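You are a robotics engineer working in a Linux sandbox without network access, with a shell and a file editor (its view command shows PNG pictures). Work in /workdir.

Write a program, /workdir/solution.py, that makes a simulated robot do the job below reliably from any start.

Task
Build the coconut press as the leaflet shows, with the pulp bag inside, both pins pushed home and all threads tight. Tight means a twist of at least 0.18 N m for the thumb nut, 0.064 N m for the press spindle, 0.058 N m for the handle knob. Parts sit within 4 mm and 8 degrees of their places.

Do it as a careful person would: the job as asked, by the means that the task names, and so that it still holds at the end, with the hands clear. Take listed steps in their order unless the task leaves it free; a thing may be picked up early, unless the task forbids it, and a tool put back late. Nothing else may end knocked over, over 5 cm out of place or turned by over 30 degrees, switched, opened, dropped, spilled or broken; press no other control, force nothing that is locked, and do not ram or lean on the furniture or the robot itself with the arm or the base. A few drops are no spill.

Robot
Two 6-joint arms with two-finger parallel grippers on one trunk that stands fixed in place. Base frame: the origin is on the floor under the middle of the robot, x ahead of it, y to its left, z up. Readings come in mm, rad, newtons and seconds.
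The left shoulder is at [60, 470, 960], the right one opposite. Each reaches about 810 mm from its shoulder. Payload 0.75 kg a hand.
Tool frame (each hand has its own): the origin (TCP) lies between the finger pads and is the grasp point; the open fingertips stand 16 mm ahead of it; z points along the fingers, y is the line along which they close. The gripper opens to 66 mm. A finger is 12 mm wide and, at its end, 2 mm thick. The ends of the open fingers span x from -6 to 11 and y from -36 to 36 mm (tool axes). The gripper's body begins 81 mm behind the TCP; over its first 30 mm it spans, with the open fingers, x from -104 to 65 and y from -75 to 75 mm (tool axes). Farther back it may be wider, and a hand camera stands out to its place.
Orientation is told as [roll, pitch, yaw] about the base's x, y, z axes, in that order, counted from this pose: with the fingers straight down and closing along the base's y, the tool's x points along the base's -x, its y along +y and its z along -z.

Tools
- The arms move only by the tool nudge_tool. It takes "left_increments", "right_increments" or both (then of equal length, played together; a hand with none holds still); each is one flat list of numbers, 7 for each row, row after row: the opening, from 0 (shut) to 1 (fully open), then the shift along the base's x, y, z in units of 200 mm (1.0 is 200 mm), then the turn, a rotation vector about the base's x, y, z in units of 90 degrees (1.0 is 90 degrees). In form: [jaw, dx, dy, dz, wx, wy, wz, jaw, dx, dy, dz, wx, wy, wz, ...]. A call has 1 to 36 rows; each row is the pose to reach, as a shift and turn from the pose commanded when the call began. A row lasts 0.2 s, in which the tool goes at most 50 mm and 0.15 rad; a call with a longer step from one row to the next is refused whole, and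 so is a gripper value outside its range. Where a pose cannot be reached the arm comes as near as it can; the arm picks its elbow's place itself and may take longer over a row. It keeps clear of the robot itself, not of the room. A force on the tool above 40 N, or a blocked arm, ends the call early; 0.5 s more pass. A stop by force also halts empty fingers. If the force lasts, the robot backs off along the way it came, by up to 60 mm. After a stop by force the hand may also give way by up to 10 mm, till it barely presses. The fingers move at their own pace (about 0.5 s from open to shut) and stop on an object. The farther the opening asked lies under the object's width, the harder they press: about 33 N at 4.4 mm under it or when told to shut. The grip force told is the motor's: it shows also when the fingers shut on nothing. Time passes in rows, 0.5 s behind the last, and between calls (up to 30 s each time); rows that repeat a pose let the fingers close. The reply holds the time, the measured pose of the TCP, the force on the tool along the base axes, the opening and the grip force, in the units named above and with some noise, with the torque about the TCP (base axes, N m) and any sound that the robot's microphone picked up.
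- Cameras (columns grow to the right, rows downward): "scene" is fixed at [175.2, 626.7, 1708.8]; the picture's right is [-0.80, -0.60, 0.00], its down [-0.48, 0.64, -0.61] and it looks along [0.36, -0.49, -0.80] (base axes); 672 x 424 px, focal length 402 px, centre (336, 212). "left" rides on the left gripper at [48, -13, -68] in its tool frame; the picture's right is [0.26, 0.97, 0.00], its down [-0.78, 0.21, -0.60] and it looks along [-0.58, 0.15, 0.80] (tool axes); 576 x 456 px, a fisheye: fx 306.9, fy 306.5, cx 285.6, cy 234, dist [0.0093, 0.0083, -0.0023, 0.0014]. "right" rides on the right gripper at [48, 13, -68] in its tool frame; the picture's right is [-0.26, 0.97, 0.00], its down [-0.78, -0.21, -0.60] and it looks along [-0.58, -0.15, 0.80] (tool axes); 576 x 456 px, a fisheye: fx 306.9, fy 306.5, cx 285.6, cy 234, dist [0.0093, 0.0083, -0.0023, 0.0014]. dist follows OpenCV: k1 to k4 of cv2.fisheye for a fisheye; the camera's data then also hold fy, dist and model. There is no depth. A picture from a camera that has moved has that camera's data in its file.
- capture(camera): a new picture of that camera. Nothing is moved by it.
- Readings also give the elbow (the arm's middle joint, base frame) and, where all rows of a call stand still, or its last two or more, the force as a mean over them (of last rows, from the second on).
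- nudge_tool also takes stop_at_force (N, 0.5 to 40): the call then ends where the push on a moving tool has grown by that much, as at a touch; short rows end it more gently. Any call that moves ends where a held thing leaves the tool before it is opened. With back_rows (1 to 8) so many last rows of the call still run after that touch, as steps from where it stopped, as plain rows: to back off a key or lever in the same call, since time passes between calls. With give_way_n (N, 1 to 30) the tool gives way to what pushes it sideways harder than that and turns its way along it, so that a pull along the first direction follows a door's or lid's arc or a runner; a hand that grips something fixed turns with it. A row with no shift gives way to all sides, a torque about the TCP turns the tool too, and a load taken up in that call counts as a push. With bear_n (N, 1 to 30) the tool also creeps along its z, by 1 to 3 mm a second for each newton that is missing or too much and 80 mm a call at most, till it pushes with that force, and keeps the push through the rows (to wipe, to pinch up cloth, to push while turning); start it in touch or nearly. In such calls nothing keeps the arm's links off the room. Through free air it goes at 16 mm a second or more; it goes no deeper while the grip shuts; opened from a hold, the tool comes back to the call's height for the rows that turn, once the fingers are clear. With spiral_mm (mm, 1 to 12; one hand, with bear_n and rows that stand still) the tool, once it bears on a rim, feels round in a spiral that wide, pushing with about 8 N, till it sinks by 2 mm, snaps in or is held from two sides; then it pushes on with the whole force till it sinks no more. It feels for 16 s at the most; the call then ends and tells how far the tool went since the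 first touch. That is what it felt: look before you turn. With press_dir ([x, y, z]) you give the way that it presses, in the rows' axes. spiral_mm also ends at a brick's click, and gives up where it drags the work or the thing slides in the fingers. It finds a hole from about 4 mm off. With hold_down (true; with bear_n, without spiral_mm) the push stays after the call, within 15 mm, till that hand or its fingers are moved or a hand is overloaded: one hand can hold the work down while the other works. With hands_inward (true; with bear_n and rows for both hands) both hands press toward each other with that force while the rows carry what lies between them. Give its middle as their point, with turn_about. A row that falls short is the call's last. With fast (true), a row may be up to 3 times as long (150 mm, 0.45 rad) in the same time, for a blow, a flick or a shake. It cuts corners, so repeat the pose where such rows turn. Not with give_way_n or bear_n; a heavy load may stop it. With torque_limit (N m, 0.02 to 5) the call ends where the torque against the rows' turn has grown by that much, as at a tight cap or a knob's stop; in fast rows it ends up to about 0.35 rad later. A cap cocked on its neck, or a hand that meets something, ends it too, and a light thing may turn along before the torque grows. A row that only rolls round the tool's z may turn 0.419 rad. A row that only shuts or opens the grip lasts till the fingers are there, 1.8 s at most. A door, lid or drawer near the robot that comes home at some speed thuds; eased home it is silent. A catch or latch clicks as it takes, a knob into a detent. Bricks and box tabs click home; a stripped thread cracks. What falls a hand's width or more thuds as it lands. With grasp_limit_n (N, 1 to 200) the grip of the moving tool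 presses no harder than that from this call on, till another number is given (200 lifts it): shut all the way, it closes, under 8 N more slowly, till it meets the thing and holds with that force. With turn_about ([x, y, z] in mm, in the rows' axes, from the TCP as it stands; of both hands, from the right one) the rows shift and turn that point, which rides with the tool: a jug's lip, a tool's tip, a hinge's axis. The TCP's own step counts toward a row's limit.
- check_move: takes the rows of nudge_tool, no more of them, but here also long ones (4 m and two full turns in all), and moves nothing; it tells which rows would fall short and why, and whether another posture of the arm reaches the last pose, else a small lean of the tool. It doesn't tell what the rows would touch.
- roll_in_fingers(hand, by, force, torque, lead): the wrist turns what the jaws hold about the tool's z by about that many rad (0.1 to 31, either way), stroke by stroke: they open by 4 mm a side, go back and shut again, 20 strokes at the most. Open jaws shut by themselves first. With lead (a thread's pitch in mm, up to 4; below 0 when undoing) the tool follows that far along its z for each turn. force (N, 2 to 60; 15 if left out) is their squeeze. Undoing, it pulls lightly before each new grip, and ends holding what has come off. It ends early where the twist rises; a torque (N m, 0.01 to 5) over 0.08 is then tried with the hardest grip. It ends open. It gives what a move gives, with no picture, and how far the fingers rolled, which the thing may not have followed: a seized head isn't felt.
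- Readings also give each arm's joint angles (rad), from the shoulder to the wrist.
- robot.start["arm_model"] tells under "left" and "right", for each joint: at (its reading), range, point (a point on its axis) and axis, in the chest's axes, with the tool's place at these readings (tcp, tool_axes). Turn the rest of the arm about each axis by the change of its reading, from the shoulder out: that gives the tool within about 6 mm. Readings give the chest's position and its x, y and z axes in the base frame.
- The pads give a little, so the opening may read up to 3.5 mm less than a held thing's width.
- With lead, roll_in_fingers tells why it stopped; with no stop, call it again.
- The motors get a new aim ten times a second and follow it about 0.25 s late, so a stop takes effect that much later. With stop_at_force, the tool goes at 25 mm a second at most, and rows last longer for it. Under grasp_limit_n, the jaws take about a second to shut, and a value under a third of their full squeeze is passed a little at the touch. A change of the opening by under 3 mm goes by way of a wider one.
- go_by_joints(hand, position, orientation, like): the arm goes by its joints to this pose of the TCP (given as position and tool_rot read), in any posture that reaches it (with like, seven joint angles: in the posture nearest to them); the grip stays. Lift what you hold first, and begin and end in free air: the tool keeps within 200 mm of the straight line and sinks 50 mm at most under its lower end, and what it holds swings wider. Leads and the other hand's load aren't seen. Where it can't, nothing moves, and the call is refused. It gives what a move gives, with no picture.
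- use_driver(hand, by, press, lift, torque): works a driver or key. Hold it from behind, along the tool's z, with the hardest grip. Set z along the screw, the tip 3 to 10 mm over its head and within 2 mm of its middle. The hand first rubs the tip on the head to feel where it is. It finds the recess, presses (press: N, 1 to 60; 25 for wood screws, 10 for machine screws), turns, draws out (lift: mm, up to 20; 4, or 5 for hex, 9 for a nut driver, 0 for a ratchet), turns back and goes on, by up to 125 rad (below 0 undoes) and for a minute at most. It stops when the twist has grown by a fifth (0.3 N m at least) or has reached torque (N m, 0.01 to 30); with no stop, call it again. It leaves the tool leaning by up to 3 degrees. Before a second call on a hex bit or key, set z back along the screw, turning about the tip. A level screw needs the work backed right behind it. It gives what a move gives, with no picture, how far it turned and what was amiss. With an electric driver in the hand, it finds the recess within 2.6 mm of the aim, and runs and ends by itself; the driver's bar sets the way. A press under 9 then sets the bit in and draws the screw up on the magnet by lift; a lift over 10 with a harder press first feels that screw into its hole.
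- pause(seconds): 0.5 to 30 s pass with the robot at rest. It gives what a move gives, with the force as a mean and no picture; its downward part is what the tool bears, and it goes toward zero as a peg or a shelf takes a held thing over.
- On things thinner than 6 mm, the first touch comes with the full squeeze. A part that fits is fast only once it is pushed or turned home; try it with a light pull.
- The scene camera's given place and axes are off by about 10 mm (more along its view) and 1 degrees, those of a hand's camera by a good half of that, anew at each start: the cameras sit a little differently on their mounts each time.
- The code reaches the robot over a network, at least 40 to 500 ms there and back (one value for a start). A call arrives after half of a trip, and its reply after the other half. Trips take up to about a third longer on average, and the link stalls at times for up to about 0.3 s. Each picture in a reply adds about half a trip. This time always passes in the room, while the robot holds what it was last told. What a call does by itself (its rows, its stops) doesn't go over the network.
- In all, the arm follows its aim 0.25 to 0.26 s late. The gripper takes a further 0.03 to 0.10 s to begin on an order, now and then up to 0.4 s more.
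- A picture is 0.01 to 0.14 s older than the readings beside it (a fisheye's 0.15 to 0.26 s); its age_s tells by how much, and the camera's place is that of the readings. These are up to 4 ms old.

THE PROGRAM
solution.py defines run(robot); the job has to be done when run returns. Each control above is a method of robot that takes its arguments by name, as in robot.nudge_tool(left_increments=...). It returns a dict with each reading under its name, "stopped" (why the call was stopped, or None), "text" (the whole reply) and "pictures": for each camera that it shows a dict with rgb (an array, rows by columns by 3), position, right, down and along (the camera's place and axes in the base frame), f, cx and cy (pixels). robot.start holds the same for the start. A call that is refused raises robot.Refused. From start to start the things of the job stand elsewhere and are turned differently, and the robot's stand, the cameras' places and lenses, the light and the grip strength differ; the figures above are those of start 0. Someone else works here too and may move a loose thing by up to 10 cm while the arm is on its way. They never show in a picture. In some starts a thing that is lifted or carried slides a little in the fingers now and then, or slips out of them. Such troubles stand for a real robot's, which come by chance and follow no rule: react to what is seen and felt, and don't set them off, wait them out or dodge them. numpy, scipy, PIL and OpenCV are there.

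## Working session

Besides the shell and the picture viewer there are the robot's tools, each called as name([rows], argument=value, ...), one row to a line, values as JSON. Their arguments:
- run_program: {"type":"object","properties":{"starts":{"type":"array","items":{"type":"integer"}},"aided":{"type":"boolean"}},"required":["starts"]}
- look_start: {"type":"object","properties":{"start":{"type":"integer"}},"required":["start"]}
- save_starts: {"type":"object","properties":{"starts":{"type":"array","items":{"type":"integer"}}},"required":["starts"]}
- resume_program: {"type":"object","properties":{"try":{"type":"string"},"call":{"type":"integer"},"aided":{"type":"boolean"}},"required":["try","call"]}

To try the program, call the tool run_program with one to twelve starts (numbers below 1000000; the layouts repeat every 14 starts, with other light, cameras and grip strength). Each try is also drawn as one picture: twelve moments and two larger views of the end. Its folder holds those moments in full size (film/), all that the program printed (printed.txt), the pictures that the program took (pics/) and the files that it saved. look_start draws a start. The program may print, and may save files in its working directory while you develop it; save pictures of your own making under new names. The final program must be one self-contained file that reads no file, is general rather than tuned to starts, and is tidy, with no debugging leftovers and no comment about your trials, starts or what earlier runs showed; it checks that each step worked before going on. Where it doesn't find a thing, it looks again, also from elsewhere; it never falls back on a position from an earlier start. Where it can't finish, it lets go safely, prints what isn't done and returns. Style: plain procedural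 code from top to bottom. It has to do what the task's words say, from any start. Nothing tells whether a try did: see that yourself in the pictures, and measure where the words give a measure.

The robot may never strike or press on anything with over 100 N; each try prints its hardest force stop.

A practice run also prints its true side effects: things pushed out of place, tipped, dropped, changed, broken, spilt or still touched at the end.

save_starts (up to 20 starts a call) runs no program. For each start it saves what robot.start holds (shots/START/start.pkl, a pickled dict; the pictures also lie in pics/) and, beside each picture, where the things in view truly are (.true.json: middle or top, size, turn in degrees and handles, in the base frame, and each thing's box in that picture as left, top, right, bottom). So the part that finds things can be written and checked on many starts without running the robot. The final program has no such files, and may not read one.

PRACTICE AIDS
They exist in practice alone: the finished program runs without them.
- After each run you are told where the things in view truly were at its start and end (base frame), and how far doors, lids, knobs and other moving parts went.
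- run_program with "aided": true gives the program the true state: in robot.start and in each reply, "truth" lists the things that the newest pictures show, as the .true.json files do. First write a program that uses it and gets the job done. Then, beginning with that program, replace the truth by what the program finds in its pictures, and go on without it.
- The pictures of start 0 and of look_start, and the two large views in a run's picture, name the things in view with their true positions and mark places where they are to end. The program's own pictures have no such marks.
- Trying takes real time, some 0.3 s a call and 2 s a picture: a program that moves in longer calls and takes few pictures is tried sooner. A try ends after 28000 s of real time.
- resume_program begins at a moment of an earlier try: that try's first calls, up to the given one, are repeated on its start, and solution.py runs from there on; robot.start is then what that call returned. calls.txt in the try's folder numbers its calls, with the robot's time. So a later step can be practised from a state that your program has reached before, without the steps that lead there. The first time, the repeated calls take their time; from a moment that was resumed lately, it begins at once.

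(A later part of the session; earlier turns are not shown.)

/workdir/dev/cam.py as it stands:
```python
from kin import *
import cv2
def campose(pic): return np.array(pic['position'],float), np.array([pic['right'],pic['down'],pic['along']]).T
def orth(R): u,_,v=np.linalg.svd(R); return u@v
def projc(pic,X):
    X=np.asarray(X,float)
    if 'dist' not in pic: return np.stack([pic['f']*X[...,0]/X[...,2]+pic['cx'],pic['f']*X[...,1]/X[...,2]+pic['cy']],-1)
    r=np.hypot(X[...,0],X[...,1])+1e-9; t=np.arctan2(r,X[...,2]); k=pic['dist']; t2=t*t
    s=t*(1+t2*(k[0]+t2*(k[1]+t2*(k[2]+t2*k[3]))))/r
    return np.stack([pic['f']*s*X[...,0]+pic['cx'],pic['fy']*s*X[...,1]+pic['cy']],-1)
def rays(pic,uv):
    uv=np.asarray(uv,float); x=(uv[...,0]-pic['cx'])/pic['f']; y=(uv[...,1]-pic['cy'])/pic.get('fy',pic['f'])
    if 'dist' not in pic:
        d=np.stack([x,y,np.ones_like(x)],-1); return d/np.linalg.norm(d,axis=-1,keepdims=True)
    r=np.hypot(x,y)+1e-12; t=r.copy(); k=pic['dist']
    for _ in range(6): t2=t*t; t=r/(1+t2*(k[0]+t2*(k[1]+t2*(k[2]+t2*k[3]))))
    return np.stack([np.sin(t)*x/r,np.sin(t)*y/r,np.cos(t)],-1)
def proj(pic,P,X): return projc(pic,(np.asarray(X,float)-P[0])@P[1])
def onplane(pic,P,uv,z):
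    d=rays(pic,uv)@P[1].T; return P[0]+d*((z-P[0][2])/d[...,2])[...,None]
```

```bash
cd /workdir; cat dev/edge.py dev/models0.py dev/dims.py dev/sheet.py
```

```text
from cam import *
I3=np.eye(3)
def ring(r,z,c=(0,0),n=None,a0=0,a1=360,axis=2):
    n=n or 48; a=np.radians(a0+(a1-a0)*(np.arange(n)+.5)/n); o=np.zeros(n)
    E=np.c_[c[0]+r*np.cos(a),c[1]+r*np.sin(a),o+z,-np.sin(a),np.cos(a),o,o]
    return E if axis==2 else E[:,[0,2,1,3,5,4,6]]
def seg(a,b,n=8,r=0):
    a=np.array(a,float);b=np.array(b,float); t=(np.arange(n)[:,None]+1)/(n+1)
    return np.c_[a+t*(b-a),np.tile((b-a)/np.linalg.norm(b-a),(n,1)),np.full(n,r)]
def sides(r,z0,z1,c=(0,0),n=6): return np.r_[seg((*c,z0),(*c,z1),n,r),seg((*c,z0),(*c,z1),n,-r)]
def rect(hx,hy,z,c=(0,0),n=8,m=None):
    p=[(c[0]+a*hx,c[1]+b*hy,z) for a,b in((-1,-1),(1,-1),(1,1),(-1,1))]
    return np.vstack([seg(p[i],p[(i+1)%4],(m or n) if i%2 else n) for i in range(4)])
def posts(hx,hy,z0,z1,c=(0,0),n=6): return np.vstack([seg((c[0]+a*hx,c[1]+b*hy,z0),(c[0]+a*hx,c[1]+b*hy,z1),n) for a in(-1,1) for b in(-1,1)])
def tube(ri,ro,z0,z1,c=(0,0)): return (1,*c,ri,ro,z0,z1)
def box(hx,hy,z0,z1,c=(0,0)): return (0,*c,hx,hy,z0,z1)
def outline(E,eye):
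    v=eye-E[:,:3]; T=E[:,3:6]; v=v-T*(v*T).sum(1)[:,None]; d=np.linalg.norm(v,axis=1)[:,None]+1e-9; v=v/d
    r=E[:,6:7]; s=np.minimum(np.abs(r)/d,1)
    return E[:,:3]+np.abs(r)*s*v+r*np.sqrt(1-s*s)*np.cross(T,v)
def hidden(X,eye,solids,m=0.25):
    D=eye-X; D=np.where(np.abs(D)<1e-9,1e-9,D); out=np.zeros(len(X),bool)
    def slab(k,lo,hi):
        a=(lo-X[:,k])/D[:,k];b=(hi-X[:,k])/D[:,k]; return np.minimum(a,b),np.maximum(a,b)
    def disc(cx,cy,r):
        P=X[:,:2]-(cx,cy);a=(D[:,:2]**2).sum(1);b=(P*D[:,:2]).sum(1);q=b*b-a*((P*P).sum(1)-r*r);s=np.sqrt(np.maximum(q,0)); return (-b-s)/a,(-b+s)/a
    for kind,cx,cy,a,b,z0,z1 in solids:
        iv=[slab(2,z0+m,z1-m)]+([disc(cx,cy,b-m)] if kind else [slab(0,cx-a+m,cx+a-m),slab(1,cy-b+m,cy+b-m)])
        lo=np.maximum(np.max([i[0] for i in iv],0),0);hi=np.minimum(np.min([i[1] for i in iv],0),1); hit=hi>lo
        if kind and a>0:
            l,h=disc(cx,cy,a+m); hit&=(lo<l)|(hi>h)
        out|=hit
    return out
def prep(pic):
    if 'img' not in pic: pic['img']=cv2.GaussianBlur(np.log(pic['rgb'].astype(np.float32)+25),(0,0),0.6)
    return pic['img']
def profile(pic,uv,nrm,K):
    s=np.arange(-K-1,K+1.01,0.5); tg=np.c_[-nrm[:,1],nrm[:,0]]; P=0
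    for o in(-1.5,0,1.5):
        g=(uv+o*tg)[:,None]+s[None,:,None]*nrm[:,None]; g=g.astype(np.float32)
        P=P+cv2.remap(prep(pic),g[...,0],g[...,1],cv2.INTER_CUBIC,borderMode=cv2.BORDER_REPLICATE)/3
    return s[1:-1],np.linalg.norm(P[:,2:]-P[:,:-2],axis=2)
def nearest(s,G,sig,thr=0.02):
    a,b,c=G[:,:-2],G[:,1:-1],G[:,2:]; pk=(b>=a)&(b>c)
    pos=s[1:-1]+0.25*(a-c)/np.minimum(a-2*b+c,-1e-9)*pk
    sc=pk*b/(b+0.06)*np.exp(-0.5*(pos/sig)**2)*(b>thr); k=sc.argmax(1);i=np.arange(len(G))
    return pos[i,k],(sc[i,k]>0)*b[i,k]/(b[i,k]+0.06)
def view(pic,P,T,E,solids,mask=None):
    eye=T[1].T@(P[0]-T[0]); X=outline(E,eye); W=X@T[1].T+T[0]; uv=proj(pic,P,W)
    t=proj(pic,P,W+0.1*E[:,3:6]@T[1].T)-uv; t/=np.linalg.norm(t,axis=1)[:,None]+1e-12
    H,Wd=pic['rgb'].shape[:2]
    ok=~hidden(X,eye,solids)&(uv[:,0]>4)&(uv[:,0]<Wd-5)&(uv[:,1]>4)&(uv[:,1]<H-5)
    if mask is not None: ok[ok]=mask[uv[ok,1].round().astype(int),uv[ok,0].round().astype(int)]
    return W,uv,np.c_[-t[:,1],t[:,0]],ok
def draw(pic,pts,scale=2,crop=None):
    im=cv2.resize(pic['rgb'],None,fx=scale,fy=scale,interpolation=cv2.INTER_CUBIC)
    for u in pts: cv2.circle(im,(int(((u[0]+.5)*scale-.5)*8),int(((u[1]+.5)*scale-.5)*8)),7,(255,0,255),-1,cv2.LINE_AA,3)
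    if crop is not None: im=im[max(0,int(crop[1]*scale)):int(crop[3]*scale),max(0,int(crop[0]*scale)):int(crop[2]*scale)]
    return im
CAMP={'left':np.array([47.7,-12.6,-68.1]),'right':np.array([47.7,12.6,-68.1])}
def camR(h):
    s=1 if h=='left' else -1
    a=np.array([-0.5765,0.153*s,0.8027]);r=np.array([0.256*s,0.9666,0]); return orth(np.array([r,np.cross(a,r),a]).T)
CAMR={h:camR(h) for h in SH}
def picq(pic):
    if 'q' not in pic:
        h=pic['cam'];c=campose(pic);tR=orth(c[1])@CAMR[h].T; pic['q']=ik(h,c[0]-tR@CAMP[h],tR)[0]
    return pic['q']
def truecam(pic,x):
    h=pic['cam'];p,R=fk(h,picq(pic)+x[6:12]); return p+R@(CAMP[h]+x[:3]),R@rv(x[3:6])@CAMR[h]
def jac(pic,P,W,o):
    """pixel shift per world twist (shift, turn about o) of points W"""
    X=(W-P[0])@P[1]; u=projc(pic,X)
    D=np.stack([(projc(pic,X+0.01*P[1][k])-u)/0.01 for k in range(3)],-1)
    return np.concatenate([D,np.cross((W-o)[:,None],D)],-1)
def omaps(pic,sig):
    key=('om',sig)
    if key not in pic:
        g=cv2.GaussianBlur(prep(pic),(0,0),0.7); gx=cv2.Sobel(g,-1,1,0,scale=1/8);gy=cv2.Sobel(g,-1,0,1,scale=1/8)
        xx,xy,yy=[cv2.transform(a*b,np.ones((1,3))) for a,b in((gx,gx),(gx,gy),(gy,gy))]
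        M=[]
        for k in range(8):
            c,s=float(np.cos(k*np.pi/8)),float(np.sin(k*np.pi/8)); m=np.sqrt(np.maximum(c*c*xx+2*c*s*xy+s*s*yy,0)); M.append(m/(m+0.05))
        out=np.zeros((8,g.shape[0]+2,g.shape[1]+2),np.float32)
        for k in range(8): out[k,1:-1,1:-1]=cv2.GaussianBlur(M[k]-M[(k+4)%8],(0,0),sig)
        pic[key]=out
    return pic[key]
def search(pic,uv,nrm,J,cov,mask=None,step=3.,nsig=2.7):
    k=np.linspace(0,len(uv)-1,min(len(uv),160)).astype(int);uv,nrm,J=uv[k],nrm[k],J[k]
    L=np.linalg.cholesky(cov); A=np.einsum('na,nak->nk',nrm,J)@L
    _,s,Vt=np.linalg.svd(A/np.sqrt(len(A)),full_matrices=False)
    while np.prod(2*np.floor(nsig*s/step)+1)>60000: step*=1.15
    ax=[np.arange(-n,n+1)*step/v for v,n in zip(s,np.floor(nsig*s/step))]
    Z=np.stack(np.meshgrid(*ax),-1).reshape(-1,6); Z=Z[(Z**2).sum(1)<(nsig+.8)**2]
    D=Z@Vt@L.T; U=(uv+1.5).astype(np.float32)+(D.astype(np.float32)@J.reshape(-1,6).T.astype(np.float32)).reshape(len(D),-1,2)
    M=omaps(pic,1.5); b=np.round(np.arctan2(nrm[:,1],nrm[:,0])*8/np.pi).astype(int)%8
    if mask is not None: M=M*np.pad(mask,1)
    S=M[b,np.clip(U[...,1],0,M.shape[1]-1).astype(int),np.clip(U[...,0],0,M.shape[2]-1).astype(int)].mean(1)
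    i=(S*(1-0.01*(Z**2).sum(1))).argmax(); return D[i],S[i]
def moved(T,d,o): R=rv(d[3:]); return o+R@(T[0]-o)+d[:3],R@T[1]
def align(pic,P,T,model,cov,o,mask=None,sigs=(4,2.5,1.5,1,1),step=3.):
    E,solids=model; W,uv,nrm,ok=view(pic,P,T,E,solids,mask)
    if ok.sum()<12: return None
    d,S=search(pic,uv[ok],nrm[ok],jac(pic,P,W[ok],o),cov,mask,step); Ci=np.linalg.inv(cov)
    for sig in sigs:
        W,uv,nrm,ok=view(pic,P,moved(T,d,o),E,solids,mask);W,uv,nrm=W[ok],uv[ok],nrm[ok]
        if len(W)<12: return None
        r,w=nearest(*profile(pic,uv,nrm,int(2.5*sig)),sig*1.3); A=np.einsum('na,nak->nk',nrm,jac(pic,P,W,o)); e=np.zeros(6)
        for _ in range(4):
            v=w/(1+((r-A@e)/(0.6*sig))**2)/sig**2; H=A.T@(A*v[:,None]); e=np.linalg.solve(H+Ci,A.T@(v*r)-Ci@d)
        d=d+e
    return dict(d=d,H=H,S=S,n=len(r),inl=np.mean((np.abs(r-A@e)<0.8)&(w>0)),uv=uv,T=moved(T,d,o))
def triang(obs):
    A=np.zeros((3,3));b=np.zeros(3);L=[]
    for pic,P,uv in obs:
        d=P[1]@rays(pic,uv);M=I3-np.outer(d,d);A+=M;b+=M@P[0];L.append((M,P[0]))
    X=np.linalg.solve(A,b);return X,max(np.linalg.norm(M@(X-c)) for M,c in L)
from edge import *
D=dict(pz=8,sx=92,sy=38,sh=16,sz=52,ch=9.5,pr=63,pi=60,pf=66,pb=57,ped=42,ry=-50,ro=30,ri=28,rz=12,hx=112,y0=-97,hz=30,hr=4.5,
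 bx=160,by=140,kx=65,ky=-28,khx=15,khy=100,kz=32,
 cs=150,cr=4,cupo=27,cupi=25.5,cupf=2,svo=28,svi=24,pano=58,pani=56.5,panf=2,spw=11,spz=16,spl=86,dio=52.5,dii=51,dif=4,bao=47,bai=45,
 bagr=39.5,bagz=28,nr=8,disr=42,disz=6,bos=15,wo=11,wi=4.5,nuo=14,nui=4,nuz=14,kr=12,kh=18,phl=22,psr=3,bh=4.5,bc=7,hw=8,hl=12,hh=6,
 spr=6,cor=16,co0=45,co1=65,sq=5,sq1=77,tr=4,t1=90)
def base(d):
    E=[rect(d['hx'],(99-d['y0'])/2-d.get('yb',0)/2,d['pz'],(0,(99+d['y0'])/2-d.get('yb',0)/2),24),ring(d['pr'],71,(0,d['sy']),64,-72,252),ring(d['pi'],71,(0,d['sy']),64,-72,252),ring(d['pi'],d['pf'],(0,d['sy']),32,-72,252),ring(d['pr'],d['pb'],(0,d['sy']),32),ring(d['ped'],d['pz'],(0,d['sy']),32),ring(d['ro'],d['rz'],(0,d['ry']),32),ring(d['ri'],d['rz'],(0,d['ry']),32)]
    S=[tube(0,d['pr'],d['pb'],d['pf'],(0,d['sy'])),tube(d['pi'],d['pr'],d['pf']-1,71,(0,d['sy'])),tube(0,d['ped'],0,d['pf'],(0,d['sy']))]
    for s in(-1,1):
        c=(s*d['sx'],d['sy']);E+=[rect(d['sh'],d['sh'],d['sz'],c),rect(d['ch'],d['ch'],d['sz'],c,5),posts(d['sh'],d['sh'],d['pz'],d['sz'],c),ring(d['hr'],d['sy']-d['sh'],(s*d['sx'],d['hz']),12,axis=1)];S.append(box(d['sh'],d['sh'],0,d['sz'],c))
    return np.vstack(E),S
def lboard(d): return rect(d['bx'],d['by'],10,n=40),[]
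def rboard(d): return np.vstack([rect(d['bx'],d['by'],10,n=40),rect(d['khx'],d['khy'],d['kz'],(d['kx'],d['ky']),4,20)]),[box(d['khx'],d['khy'],0,d['kz'],(d['kx'],d['ky']))]
def column(d): return np.vstack([posts(7,7,30,d['cs'],n=14),rect(7,7,d['cs'],n=4),sides(d['cr'],d['cs'],175)]),[box(7,7,0,d['cs']),tube(0,d['cr'],100,179)]
def pot(o,i,h,f,b=None):
    return np.vstack([ring(o,h,n=64),ring(i,h,n=64),ring(b or i,f,n=32)]+([] if f else [ring(o,0,n=32),sides(o,0,h)])),[tube(i,o,h/2 if f else 0,h)]
def cup(d): return pot(d['cupo'],d['cupi'],32,d['cupf'],d['cb'])
def sieve(d): return np.vstack([ring(d['svo'],25),ring(d['svi'],25)]),[]
def dish(d): return pot(d['dio'],d['dii'],26,d['dif'],d['dib'])
def barrel(d): return pot(d['bao'],d['bai'],70,0)
def pan(d):
    E,S=pot(d['pano'],d['pani'],18,d['panf'],d['pnb']); E=E[(E[:,1]>0)|(np.abs(E[:,0])>12)]
    return np.vstack([E]+[seg((s*d['spw'],-58,d['spz']),(s*d['spw'],-86,d['spz'])) for s in(-1,1)]+[seg((-9,-d['spl'],d['panf']),(9,-d['spl'],d['panf']))]),S
def bag(d): return np.vstack([ring(d['bagr'],d['bagz']),ring(d['nr'],54,n=16)]),[tube(0,38,0,d['bagz'])]
def disc(d): return np.vstack([ring(d['disr'],d['disz']),ring(d['bos'],40),ring(d['bos'],d['disz'],n=24),sides(d['bos'],d['disz'],40)]),[tube(0,d['bos'],0,40),tube(0,d['disr'],0,d['disz'])]
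def washer(d): return np.vstack([ring(d['wo'],6,n=32),ring(d['wi'],6,n=16),ring(d['wo'],0,n=16)]),[tube(0,d['wo'],0,6)]
def nut(d): return np.vstack([ring(d['nuo'],d['nuz'],n=32),ring(d['nui'],d['nuz'],n=16),ring(d['nuo'],0,n=24)]),[tube(0,d['nuo'],0,d['nuz'])]
def pin(d): return np.vstack([sides(8,61-d['phl']+1,60,n=8),sides(d['psr'],6,38,n=10),ring(8,61,n=24),ring(8,61-d['phl'],n=24)]),[tube(0,8,61-d['phl'],61),tube(0,d['psr'],0,50)]
def bar(d): return np.vstack([rect(111,15,18,n=30,m=5),rect(111,15,0,n=20,m=4),ring(d['bh'],18,(-95,0),16),ring(d['bh'],18,(95,0),16),ring(d['bc'],18,n=24)]),[box(111,15,0,18)]
def handle(d):
    E=np.vstack([rect(60,d['hw'],z,n=24,m=4) for z in(0,12)]);E=E[np.abs(E[:,0])>14]
    return np.vstack([E,rect(d['hh'],d['hh'],12,n=4)]+[seg((-10,s*d['hl'],z),(10,s*d['hl'],z),4) for s in(-1,1) for z in (0,12)]),[box(60,d['hw'],0,12),box(12,12,0,12)]
NAMES={'press base':base,'square column':column,'locking pin':pin,'thick washer':washer,'milk cup':cup,'little sieve':sieve,'spouted pan':pan,'drain dish':dish,'perforated barrel':barrel,'pulp bag':bag,'pressure disc':disc,'cross bar':bar,'turning handle':handle,'thumb nut':nut}
def truthpose(t):
    R=rz(np.radians(t['yaw']));c=np.array(t['centre'],float)
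    if t['name']=='locking pin': R=ry(-np.pi/2)
    return c-R@[0,-14*(t['name']=='spouted pan'),t['size'][2]/2],R
def things(s):
    import json;seen={}
    for c in ['scene','right','left']:
        for t in json.load(open(f'/workdir/shots/{s}/pics/000_{c}.true.json'))['things']: seen[(t['name'],tuple(t['centre']))]=t
    return list(seen.values())
from models0 import *
from sheet import *
import sfm,json,os
np.set_printoptions(precision=2,suppress=True,linewidth=200)
D['yb']=0.
if os.path.exists('D.json'): D.update(json.load(open('D.json')))
s=int(sys.argv[1])
R=pickle.load(open(f'/workdir/runs/005_start{s}/recs.pkl','rb')); pics=R[4:27]+R[32:54]
mask={h:sfm.fmask([p for p in pics if p['cam']==h]) for h in SH}
if s==5: pics+=pickle.load(open(f'/workdir/runs/006_start{s}/recs.pkl','rb'))[:42]
TH=[t for t in things(s) if t['tilt'] in(0,90)]
objs=[[NAMES[t['name']],truthpose(t),np.array([.4,.4,.2,1e-4,1e-4,.005])] for t in TH]
c=np.max([t['centre'] for t in TH if t['name']=='square column'],0)
objs+=[[rboard,(np.array([c[0]-70,c[1]+30,740]),I3),np.array([5,5,.01,1e-4,1e-4,1e-4])],[lboard,(np.array([c[0]-70,c[1]+610,740]),I3),np.array([5,5,.01,1e-4,1e-4,1e-4])]]
def world():
    Es=[];S=[]
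    for f,T,_ in objs:
        if f in(base,rboard,lboard,dish,pan,cup,sieve,pin,disc,washer):
            E,so=f(D);Es.append(np.c_[E[:,:3]@T[1].T+T[0],E[:,3:6]@T[1].T,E[:,6]])
    return np.vstack(Es),[]
PR=np.r_[4,4,6,[.012]*3,.012,.012,.012,.035,.035,.035]
def camJ(pic,x,o):
    P=truecam(pic,x);J=[]
    for k in range(12):
        Q=truecam(pic,x+np.eye(12)[k]*1e-4); w=lg(Q[1]@P[1].T)/1e-4; J.append(np.r_[(Q[0]-P[0])/1e-4+np.cross(w,o-P[0]),w])
    return P,-np.array(J).T
X={}
for h in SH:
    x=np.zeros(12);C=np.diag(PR**2)
    for p in [p for p in pics if p['cam']==h][:22]:
        o=np.array(p['position']);P,J=camJ(p,x,o);N=np.diag([2,2,2,.008,.008,.008])**2
        cov=J@C@J.T+N; a=align(p,P,(np.zeros(3),I3),world(),cov,o,mask[h])
        if a is None: continue
        K=C@J.T@np.linalg.inv(cov); x=x+K@a['d']; C=C-K@(cov-np.linalg.inv(a['H']*0.2+np.linalg.inv(cov)))@K.T
        p.pop(('om',1.5))
    X[h]=x;print(h,x[:3],np.degrees(x[3:]))
keys=list(D);nd=len(keys);no=len(objs);n=24+nd+6*no+6*len(pics)
z=np.zeros(n);z[:12]=X['left'];z[12:24]=X['right'];D0=dict(D)
pr=np.r_[PR,PR,[3]*nd,np.concatenate([o[2] for o in objs]),np.tile([3,3,3,.015,.015,.015],len(pics))]
for ip,p in enumerate(pics):
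    o=np.array(p['position']);a=align(p,truecam(p,X[p['cam']]),(np.zeros(3),I3),world(),np.diag([2,2,2,.01,.01,.01])**2,o,mask[p['cam']],step=2,sigs=(2,1.5,1,1));p.pop(('om',1.5),0)
    if a: z[24+nd+6*no+6*ip:][:6]=-a['d']
for sig in(2.5,2,2,1.5,1.2,1,1,1,.8,.8):
    for i,k in enumerate(keys): D[k]=D0[k]+z[24+i]
    M={}
    for f,_,_ in objs:
        E,S=f(D);dE={}
        for i,k in enumerate(keys):
            E2=f({**D,k:D[k]+.01})[0]
            if E2.shape==E.shape and np.abs(E2-E).max()>0: dE[i]=E2
        M[f]=E,S,dE
    H=np.diag(1/pr**2);b=-z/pr**2;res=[]
    Ts=[moved(T,z[24+nd+6*j:][:6],T[0]) for j,(f,T,_) in enumerate(objs)]
    for ip,p in enumerate(pics):
        k0=12*(p['cam']=='right');o=np.array(p['position']);P,Jc=camJ(p,z[k0:k0+12],o);kp=24+nd+6*no+6*ip;P=moved(P,z[kp:kp+6],o);p['P']=P;p['uv']=[]
        for j,(f,_,_) in enumerate(objs):
            E,S,dE=M[f];T=Ts[j];W,uv,nrm,ok=view(p,P,T,E,S,mask[p['cam']])
            for j2,(f2,_,_) in enumerate(objs):
                if j2!=j and ok.any(): ok[ok]=~hidden((W[ok]-Ts[j2][0])@Ts[j2][1],(P[0]-Ts[j2][0])@Ts[j2][1],M[f2][1])
            if ok.sum()<5: continue
            W,uv,nrm=W[ok],uv[ok],nrm[ok];p['uv']+=list(uv)
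            r,w=nearest(*profile(p,uv,nrm,int(2.5*sig)),sig*1.3);A=np.einsum('na,nak->nk',nrm,jac(p,P,W,o));Ao=np.c_[A[:,:3],np.cross(W-T[0],A[:,:3])]
            eye=T[1].T@(P[0]-T[0]);cols=[((outline(E2[ok],eye)@T[1].T+T[0]-W)*A[:,:3]).sum(1)/.01 for E2 in dE.values()]
            B=np.column_stack([A@Jc,-A,Ao]+cols);ix=np.r_[k0:k0+12,kp:kp+6,24+nd+6*j:24+nd+6*j+6,[24+i for i in dE]].astype(int)
            v=w/(1+(r/(0.6*sig))**2)/sig**2*np.minimum(1,(170/np.linalg.norm(W-P[0],axis=1))**3);H[np.ix_(ix,ix)]+=B.T@(B*v[:,None]);b[ix]+=B.T@(v*r);res+=list(np.abs(r[w>0]))
    z+=np.linalg.solve(H,b)
print(np.median(res));sd=np.sqrt(np.diag(np.linalg.inv(H)))
print(' '.join('%s=%.1f'%(k,D[k]) for i,k in enumerate(keys) if sd[24+i]<2))
for k in(0,12):print(z[k:k+3],np.degrees(z[k+3:k+12]))
print('boards',z[24+nd+6*no-12:][[0,1,6,7]])
Z=z[24+nd+6*no:].reshape(-1,6);print('nuis',Z[:,:3].std(0),np.degrees(Z[:,3:].std(0)))
json.dump(D,open(f'D{s}.json','w'))
for p in pics:p.pop('img',0)
pickle.dump((pics,z[:24]),open(f'fit{s}.pkl','wb'))
if s==5: sheet([label(draw(pics[i],pics[i]['uv'],1.5,(60,0,450,300)),i) for i in (9,79,80,81,82,86)])
import pickle,sys,numpy as np,cv2,glob
def sheet(ims,out='/workdir/pics/a.png',cols=3,scale=1):
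    ims=[np.ascontiguousarray(i) for i in ims]; H=max(i.shape[0] for i in ims);W=max(i.shape[1] for i in ims)
    cols=min(cols,len(ims));rows=(len(ims)+cols-1)//cols; m=np.zeros((rows*H,cols*W,3),np.uint8)
    for k,i in enumerate(ims): m[k//cols*H:k//cols*H+i.shape[0],k%cols*W:k%cols*W+i.shape[1]]=i
    if scale!=1: m=cv2.resize(m,None,fx=scale,fy=scale,interpolation=cv2.INTER_AREA if scale<1 else cv2.INTER_CUBIC)
    cv2.imwrite(out,m[...,::-1])
def label(im,s):
    im=im.copy(); cv2.putText(im,str(s),(3,16),0,0.55,(255,0,255),2); return im
if __name__=='__main__':
    R=pickle.load(open(glob.glob(f'/workdir/runs/{sys.argv[1]}*/recs.pkl')[0],'rb'))
    idx=eval(sys.argv[2]); crop=eval(sys.argv[3]) if len(sys.argv)>3 else (0,0,700,500)
    sheet([label(R[i]['rgb'][crop[1]:crop[3],crop[0]:crop[2]],i) for i in idx],cols=int(sys.argv[4]) if len(sys.argv)>4 else 3,scale=float(sys.argv[5]) if len(sys.argv)>5 else 1)
```

```bash
cd /workdir; cut -c1-260 runs/007_start5/log.txt | head -90; ls runs/007_start5 runs/007_start5/film
```

```text
0.8 left cmd [ 323.3  144.7 1023. ] e [-1.6  1.9 -5.5] [ 0.63  0.51 -0.01] F [-9.5, 10.9, -5.5] M [-0.24, -0.15, -0.01] w 66.0 0.1 None {}
1.6 right cmd [ 365.2 -203.6 1048.5] e [-0.9 -0.9 -4.8] [-0.4   0.51  0.  ] F [-10.1, -8.9, -6.0] M [0.23, -0.23, 0.01] w 66.0 0.0 None {}
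3.8 left cmd [304.95 304.45 998.9 ] e [ 0.35 -1.95 -7.3 ] [1.   1.65 0.14] F [10.7, -7.9, 1.3] M [0.14, 0.23, 0.03] w 66.0 0.0 None {}
8.3 right cmd [493.34 -57.43 944.68] e [-2.54 -2.07 -8.78] [-0.96  1.17 -0.36] F [-16.4, -13.8, -1.8] M [-0.25, 0.15, 0.01] w 66.0 0.1 None {}
10.1 right cmd [489.05 -61.94 828.15] e [-1.65 -1.16 -3.15] [-0.47  0.41 -0.07] F [1.8, 1.7, 4.5] M [-0.28, 0.21, 0.04] w 66.0 0.0 None {}
   err [ -3.75  -2.74 -13.19]
11.0 right cmd [495.51 -56.78 859.49] e [ -6.71  -5.62 -29.19] [-1.97  2.44  0.21] F [-2.1, -2.5, -5.6] M [0.24, -0.17, -0.04] w 66.0 0.1 None {}
   err [-2.3  -2.2  -7.98]
12.0 right cmd [495.88 -56.36 860.95] e [ -6.08  -4.54 -30.95] [-1.99  2.4  -0.01] F [19.1, 15.8, -3.8] M [-0.26, 0.22, 0.07] w 66.0 0.1 None {}
   err [-1.31 -0.5  -8.28]
12.9 right cmd [497.8  -55.12 872.88] e [ -5.9   -6.68 -34.38] [-2.17  2.62 -0.3 ] F [1.5, -0.2, -7.7] M [0.25, -0.18, -0.02] w 66.0 0.1 None {}
   err [ 0.86 -1.61  0.11]
13.9 right cmd [495.97 -54.89 867.64] e [ -5.27  -3.11 -27.94] [-2.05  2.12  0.08] F [16.0, 14.1, -2.9] M [-0.26, 0.24, 0.08] w 66.0 0.0 None {}
pic 0 right
15.7 right cmd [494.96 -56.12 812.17] e [-2.26 -1.48 -5.47] [-0.69  0.74  0.29] F [-1.5, -0.6, 4.2] M [-0.26, 0.2, 0.04] w 66.0 0.0 None {}
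   err [1.53 2.77 8.2 ]
16.7 right cmd [493.4  -58.66 804.71] e [-0.4  -2.24 -4.71] [-0.57  0.59  0.05] F [-4.6, -3.9, 3.3] M [0.07, 0.07, -0.01] w 66.0 0.1 None {}
   err [ 1.84 -0.73  1.4 ]
17.6 right cmd [491.55 -58.26 804.24] e [-1.55 -0.54 -5.24] [-0.58  0.24  0.01] F [0.3, 0.6, 4.0] M [-0.13, 0.06, 0.04] w 66.0 0.0 None {}
   err [-1.19  1.59  0.52]
18.6 right cmd [494.85 -57.32 809.  ] e [-1.55 -3.98 -8.9 ] [-0.39  0.67 -0.29] F [-15.3, -12.6, 2.4] M [0.26, -0.24, -0.06] w 66.0 0.2 None {}
   err [ 2.12 -1.08  1.53]
19.6 right cmd [486.15 -56.78 802.2 ] e [-0.35 -2.82 -6.2 ] [-0.61  0.27 -0.56] F [3.7, 2.8, 3.8] M [-0.08, -0.01, -0.01] w 66.0 0.0 None {}
pic 1 right
21.0 right cmd [486.15 -56.78 802.2 ] e [ 2.15 -4.02 -6.  ] [-0.5  -0.01 -0.58] F [-6.3, -8.0, 2.3] M [0.08, -0.48, -0.17] w 30.2 33.0 None {}
pic 2 right
22.2 right cmd [495.87 -54.23 828.29] e [ -8.17  -7.17 -31.39] [-2.18  2.39 -0.48] F [1.6, 3.7, -13.0] M [0.04, -0.04, -0.3] w 30.2 32.8 None {}
pic 3 scene
{'name': 'press base', 'centre': [460.0, 28.0, 776.0], 'size': [224.0, 198.0, 71.0], 'yaw': -92.0, 'tilt': 0, 'foot_top_z': [740.0, 811.0]}
23.5 right cmd [495.69 -54.37 833.28] e [ -7.99  -7.13 -36.38] [-2.3   2.39 -0.47] F [-1.5, 0.1, -14.7] M [0.49, -0.63, -0.37] w 30.2 33.1 None {}
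pic 4 scene
{'name': 'press base', 'centre': [460.0, 28.0, 775.0], 'size': [224.0, 198.0, 71.0], 'yaw': -92.0, 'tilt': 0, 'foot_top_z': [740.0, 811.0]}
24.7 right cmd [495.51 -54.52 838.27] e [ -8.81  -7.48 -41.07] [-2.46  2.67 -0.62] F [-3.1, -0.9, -17.6] M [0.56, -0.9, -0.52] w 30.2 32.6 None {}
pic 5 scene
{'name': 'press base', 'centre': [460.0, 28.0, 776.0], 'size': [224.0, 198.0, 71.0], 'yaw': -92.0, 'tilt': 0, 'foot_top_z': [740.0, 811.0]}
25.9 right cmd [495.34 -54.67 843.26] e [-10.14  -7.93 -45.06] [-2.86  3.12 -0.78] F [-6.8, -2.7, -18.9] M [0.33, -0.77, -0.53] w 30.3 33.4 None {}
pic 6 scene
{'name': 'press base', 'centre': [459.0, 27.0, 776.0], 'size': [224.0, 198.0, 71.0], 'yaw': -92.0, 'tilt': 0, 'foot_top_z': [740.0, 812.0]}
27.2 right cmd [495.16 -54.82 848.25] e [-10.66  -7.98 -48.75] [-3.08  3.46 -0.91] F [-4.5, -2.0, -21.0] M [0.36, -0.78, -0.51] w 30.4 32.8 None {}
pic 7 scene
{'name': 'press base', 'centre': [458.0, 27.0, 776.0], 'size': [224.0, 198.0, 71.0], 'yaw': -93.0, 'tilt': 1, 'foot_top_z': [740.0, 813.0]}
28.4 right cmd [494.99 -54.97 853.24] e [-11.79  -8.23 -53.24] [-3.36  3.74 -0.95] F [-1.5, 0.5, -21.8] M [0.41, -0.8, -0.53] w 30.6 32.8 None {}
pic 8 scene
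{'name': 'press base', 'centre': [458.0, 26.0, 777.0], 'size': [224.0, 198.0, 71.0], 'yaw': -93.0, 'tilt': 1, 'foot_top_z': [740.0, 813.0]}
30.0 right cmd [488.61 -55.1  817.72] e [ -4.91  -8.6  -20.42] [-2.04  2.17 -1.31] F [10.3, 6.9, 4.3] M [-0.56, 0.2, -0.26] w 30.6 32.5 None {}
pic 9 scene
{'name': 'press base', 'centre': [458.0, 26.0, 775.0], 'size': [224.0, 198.0, 71.0], 'yaw': -93.0, 'tilt': 0, 'foot_top_z': [740.0, 811.0]}
31.7 right cmd [488.8  -55.08 802.78] e [-4.9  -8.42 -5.88] [-1.62  2.07 -1.38] F [-0.5, -4.2, 17.5] M [-0.76, 0.56, -0.23] w 30.6 33.2 None {}
pic 10 scene
{'name': 'press base', 'centre': [458.0, 26.0, 775.0], 'size': [224.0, 198.0, 71.0], 'yaw': -93.0, 'tilt': 0, 'foot_top_z': [740.0, 811.0]}
33.1 right cmd [485.51 -58.67 817.25] e [ -2.71  -4.23 -19.85] [-1.66  1.04  2.07] F [16.1, 9.5, -0.1] M [-0.21, 0.52, 0.63] w 30.0 32.8 None {}
pic 11 scene
{'name': 'press base', 'centre': [458.0, 26.0, 775.0], 'size': [224.0, 198.0, 71.0], 'yaw': -93.0, 'tilt': 0, 'foot_top_z': [740.0, 811.0]}
34.5 right cmd [476.57 -60.46 817.16] e [ -0.07  -4.84 -19.86] [-1.82 -0.29  4.03] F [20.6, 16.2, -2.3] M [-0.31, 0.57, 1.39] w 30.4 33.4 None {}
pic 12 scene
{'name': 'press base', 'centre': [455.0, 25.0, 775.0], 'size': [224.0, 198.0, 71.0], 'yaw': -95.0, 'tilt': 0, 'foot_top_z': [740.0, 811.0]}
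36.0 right cmd [467.51 -61.4  817.1 ] e [  3.59  -6.4  -19.5 ] [-1.89 -0.24  3.08] F [23.1, 14.2, -3.0] M [-0.16, 0.51, 1.0] w 31.3 33.6 None {}
pic 13 scene
{'name': 'press base', 'centre': [453.0, 24.0, 775.0], 'size': [224.0, 198.0, 71.0], 'yaw': -97.0, 'tilt': 0, 'foot_top_z': [740.0, 811.0]}
37.4 right cmd [458.39 -61.5  817.05] e [  5.41  -7.9  -19.25] [-1.93 -0.33  3.19] F [19.7, 9.4, -3.2] M [0.24, 0.17, 1.05] w 32.0 33.2 None {}
pic 14 scene
{'name': 'press base', 'centre': [450.0, 23.0, 775.0], 'size': [224.0, 198.0, 71.0], 'yaw': -99.0, 'tilt': 0, 'foot_top_z': [740.0, 811.0]}
38.9 right cmd [449.28 -60.76 817.03] e [  7.32  -9.74 -18.73] [-2.13 -0.53  3.31] F [19.7, 10.2, -4.2] M [0.0, -0.06, 1.02] w 32.9 33.4 None {}
pic 15 scene
{'name': 'press base', 'centre': [447.0, 23.0, 775.0], 'size': [224.0, 198.0, 71.0], 'yaw': -102.0, 'tilt': 0, 'foot_top_z': [740.0, 811.0]}
40.3 right cmd [440.22 -59.2  817.01] e [  7.08 -11.7  -18.61] [-2.47 -0.46  3.1 ] F [20.4, 8.1, -3.3] M [0.06, 0.73, 1.28] w 33.8 33.1 None {}
pic 16 scene
{'name': 'press base', 'centre': [444.0, 23.0, 775.0], 'size': [224.0, 198.0, 71.0], 'yaw': -104.0, 'tilt': 0, 'foot_top_z': [740.0, 811.0]}
41.7 right cmd [431.3  -56.83 816.99] e [ 10.9  -14.17 -18.49] [-2.58 -0.39  2.58] F [21.1, 7.6, -2.7] M [-0.19, 0.44, 1.01] w 35.0 32.8 None {}
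pic 17 scene
{'name': 'press base', 'centre': [442.0, 24.0, 775.0], 'size': [224.0, 198.0, 71.0], 'yaw': -106.0, 'tilt': 0, 'foot_top_z': [740.0, 811.0]}
43.2 right cmd [422.57 -53.68 816.96] e [ 13.13 -16.92 -18.06] [-2.72 -0.32  1.43] F [18.5, 4.0, -4.3] M [0.02, -0.05, 0.71] w 35.9 33.0 None {}
pic 18 scene
{'name': 'press base', 'centre': [440.0, 25.0, 775.0], 'size': [224.0, 198.0, 71.0], 'yaw': -108.0, 'tilt': 0, 'foot_top_z': [740.0, 811.0]}
44.6 right cmd [414.11 -49.81 816.93] e [ 15.09 -19.59 -18.13] [-2.67 -0.15  0.64] F [19.8, 2.6, -2.2] M [0.0, 0.39, 0.69] w 36.5 33.4 None {}
pic 19 scene
{'name': 'press base', 'centre': [438.0, 27.0, 775.0], 'size': [224.0, 198.0, 71.0], 'yaw': -109.0, 'tilt': 0, 'foot_top_z': [740.0, 811.0]}
46.0 right cmd [404.32 -47.77 815.88] e [ 16.28 -19.33 -17.28] [-2.31 -0.1   0.56] F [17.8, 1.0, -2.4] M [0.23, 0.01, 0.59] w 36.8 32.8 None {}
pic 20 scene
{'name': 'press base', 'centre': [435.0, 29.0, 775.0], 'size': [224.0, 198.0, 71.0], 'yaw': -112.0, 'tilt': 0, 'foot_top_z': [740.0, 811.0]}
47.5 right cmd [398.64 -40.15 807.98] e [ 13.26 -22.15  -9.18] [-2.59 -0.06  0.28] F [-3.7, -22.3, 2.9] M [0.22, -0.06, 0.58] w 37.1 33.2 None {}
pic 21 scene
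{'name': 'press base', 'centre': [432.0, 33.0, 775.0], 'size': [224.0, 198.0, 71.0], 'yaw': -114.0, 'tilt': 0, 'foot_top_z': [740.0, 811.0]}
48.9 right cmd [391.52 -34.42 807.96] e [ 15.78 -26.18  -9.16] [-2.75  0.28 -1.28] F [-4.1, -28.7, 5.4] M [0.33, -0.13, 0.26] w 37.1 32.5 None {}
pic 22 scene
{'name': 'press base', 'centre': [431.0, 35.0, 775.0], 'size': [224.0, 198.0, 71.0], 'yaw': -115.0, 'tilt': 0, 'foot_top_z': [740.0, 811.0]}
50.3 right cmd [391.52 -34.42 807.96] e [  3.08 -11.88  -7.66] [-1.54  0.71 -1.18] F [0.0, -7.8, 5.4] M [-0.37, 0.19, -0.23] w 66.0 0.4 None {}
51.9 right cmd [388.58 -32.67 901.5 ] e [ -2.78  -6.23 -29.7 ] [-2.76  1.92 -0.2 ] F [1.1, 0.9, -8.2] M [0.25, -0.26, 0.06] w 65.9 0.1 None {}
runs/007_start5:
calls.txt
film
film.png
log.txt
moves.pkl
pics
printed.txt
recs.pkl
solution.py

runs/007_start5/film:
00_0s.png
01_14s.png
02_22s.png
03_26s.png
04_28s.png
05_32s.png
06_35s.png
07_37s.png
08_40s.png
09_45s.png
10_48s.png
11_52s.png
```

```bash
cd /workdir; python3 dev/sheet.py 007_start3 "list(range(0,14))" "(100,0,480,300)" 5 1
```

```text
(no output)
```

View /workdir/pics/a.png

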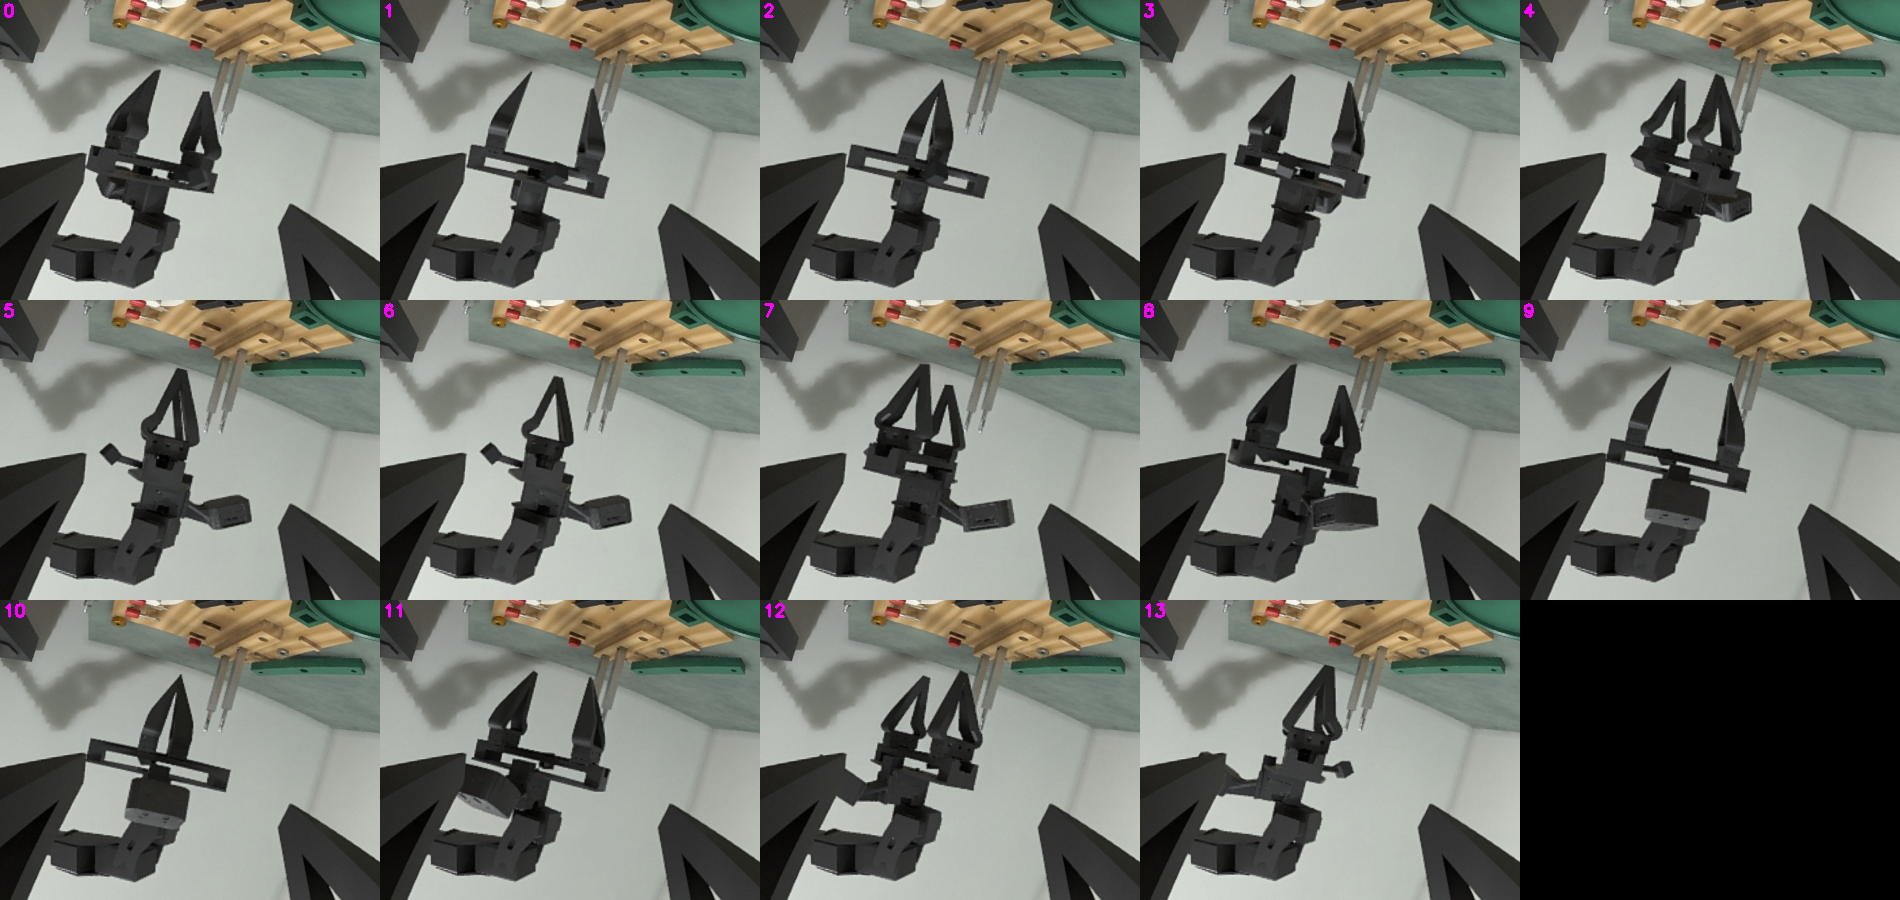

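View /workdir/start0/pics/000_scene.png

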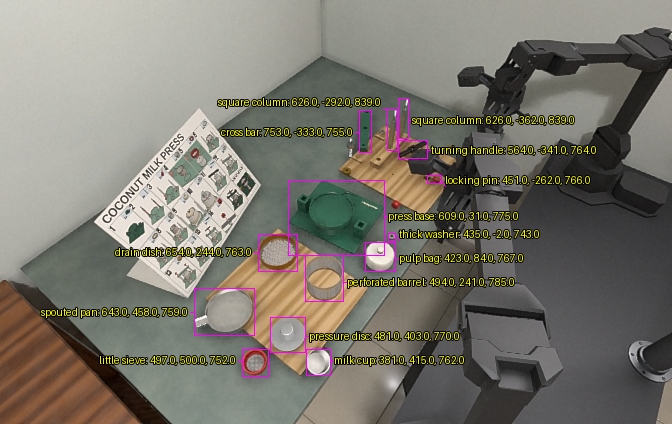

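```bash
cd /workdir; python3 dev/sheet.py 007_start3 "list(range(14,28))" "(100,0,480,300)" 5 1; cut -c1-200 runs/007_start3/log.txt | tail -42
```

```text
80.9 right cmd [ 577.95 -302.11  971.11] e [ -1.05   1.61 -27.91] [-1.02  3.07  0.35] F [28.8, 10.3, 3.6] M [-0.03, 0.39, 0.03] w 39.9 0.0 None {}
   err [ 2.11 -4.76 -5.16]
82.0 right cmd [ 573.37 -289.8   980.91] e [  0.43  -1.4  -30.11] [-1.25  2.61 -0.32] F [15.0, 4.5, -1.7] M [0.03, -0.31, -0.03] w 39.9 0.0 None {}
   err [-0.99  4.57  2.76]
83.2 right cmd [ 577.48 -301.8   964.89] e [ -2.58   2.3  -13.39] [-0.39  1.33  0.48] F [-2.0, 0.9, 0.8] M [0.06, 0.05, 0.02] w 39.9 0.0 None {}
pic 15 right
86.1 right cmd [ 578.43 -301.4   898.85] e [-0.53  0.9  -3.55] [-0.2   0.52 -0.19] F [4.5, 2.0, 5.4] M [-0.07, 0.4, 0.05] w 39.9 0.0 None {}
   err [ 2.71 -4.93  7.07]
87.2 right cmd [ 573.28 -289.01  892.92] e [-0.18 -2.89 -3.32] [-0.34  0.34 -0.32] F [4.8, 1.1, 4.7] M [-0.21, 0.3, -0.01] w 39.9 0.1 None {}
   err [-2.01  3.68  1.65]
88.3 right cmd [ 579.01 -298.73  897.89] e [-3.51  0.13 -7.89] [-0.16  0.88  0.19] F [-22.7, -7.0, -2.5] M [0.2, -0.32, 0.06] w 39.9 0.1 None {}
   err [ 0.31 -3.    1.73]
89.5 right cmd [ 575.89 -293.16  890.26] e [-2.09  0.16 -4.66] [-0.6   0.8  -0.31] F [-5.5, -1.4, 2.9] M [-0.19, 0.32, -0.04] w 39.9 0.1 None {}
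   err [-1.27  2.61 -2.4 ]
90.6 right cmd [ 579.83 -298.6   906.71] e [ -3.73   0.   -22.91] [-0.7   2.42  0.13] F [11.7, 5.0, -0.4] M [0.05, 0.04, 0.02] w 39.9 0.1 None {}
pic 16 right
92.5 right cmd [ 579.83 -298.6   906.71] e [ -3.63   1.5  -23.01] [-0.58  2.31  0.19] F [19.0, 8.4, 0.8] M [-0.01, 0.29, 0.01] w 13.5 33.1 None {}
pic 17 right
95.4 right cmd [ 578.51 -299.17  962.78] e [ -3.31  -0.03 -35.78] [-1.18  3.68  0.19] F [6.8, 3.6, -7.8] M [0.14, -0.28, 0.06] w 13.5 33.0 None {}
pic 18 right
98.3 left cmd [403.64  69.34 887.5 ] e [ 0.36  0.96 -2.9 ] [ 0.4   0.2  -0.06] F [-0.6, 1.8, 3.8] M [-0.27, -0.12, -0.22] w 66.0 0.1 None {}
101.8 right cmd [431.29 -44.87 968.03] e [ 1.01 -1.23 -8.03] [-0.94  0.82  0.14] F [-10.0, -13.4, -5.1] M [0.27, -0.16, 0.05] w 13.5 32.8 None {}
pic 19 left
105.3 right cmd [431.29 -44.87 968.03] e [  0.01  -1.53 -15.83] [-1.48  1.25 -0.48] F [-7.5, -8.8, -4.1] M [0.0, 0.06, -0.02] w 13.5 33.6 None {}
pic 20 left
108.8 right cmd [431.29 -44.87 968.03] e [ -0.89  -0.63 -16.33] [-1.31  1.34 -0.35] F [-9.6, -12.1, -5.8] M [-0.01, -0.13, -0.03] w 13.5 33.4 None {}
pic 21 left
112.3 right cmd [431.29 -44.87 968.03] e [  0.01  -1.03 -15.03] [-1.34  1.07 -0.54] F [7.8, 9.2, 3.1] M [-0.23, 0.26, -0.07] w 13.5 32.4 None {}
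pic 22 left
UNREACH 641.5762542363924
119.0 right cmd [ 406.78  -72.19 1064.09] e [ 1.02 -0.31 -9.99] [-1.07  0.99  0.08] F [-3.7, -5.7, -2.3] M [0.26, -0.21, 0.06] w 13.5 33.4 None {}
pic 23 left
UNREACH 641.5762542363924
122.5 right cmd [ 406.78  -72.19 1064.09] e [ 0.82  0.49 -9.69] [-0.84  0.99 -0.42] F [-3.8, -6.2, -2.8] M [0.27, -0.19, 0.03] w 13.5 33.1 None {}
pic 24 left
UNREACH 641.5762542363924
126.0 right cmd [ 406.78  -72.19 1064.09] e [  2.92   2.89 -30.69] [-2.61  2.28 -0.19] F [8.9, 11.6, -1.2] M [-0.23, 0.27, -0.02] w 13.5 33.2 None {}
pic 25 left
UNREACH 641.5762542363924
129.5 right cmd [ 406.78  -72.19 1064.09] e [  2.42   2.49 -27.99] [-2.38  2.05 -0.48] F [10.5, 11.6, 1.0] M [-0.33, 0.15, -0.06] w 13.5 33.3 None {}
pic 26 left
pic 27 right
```

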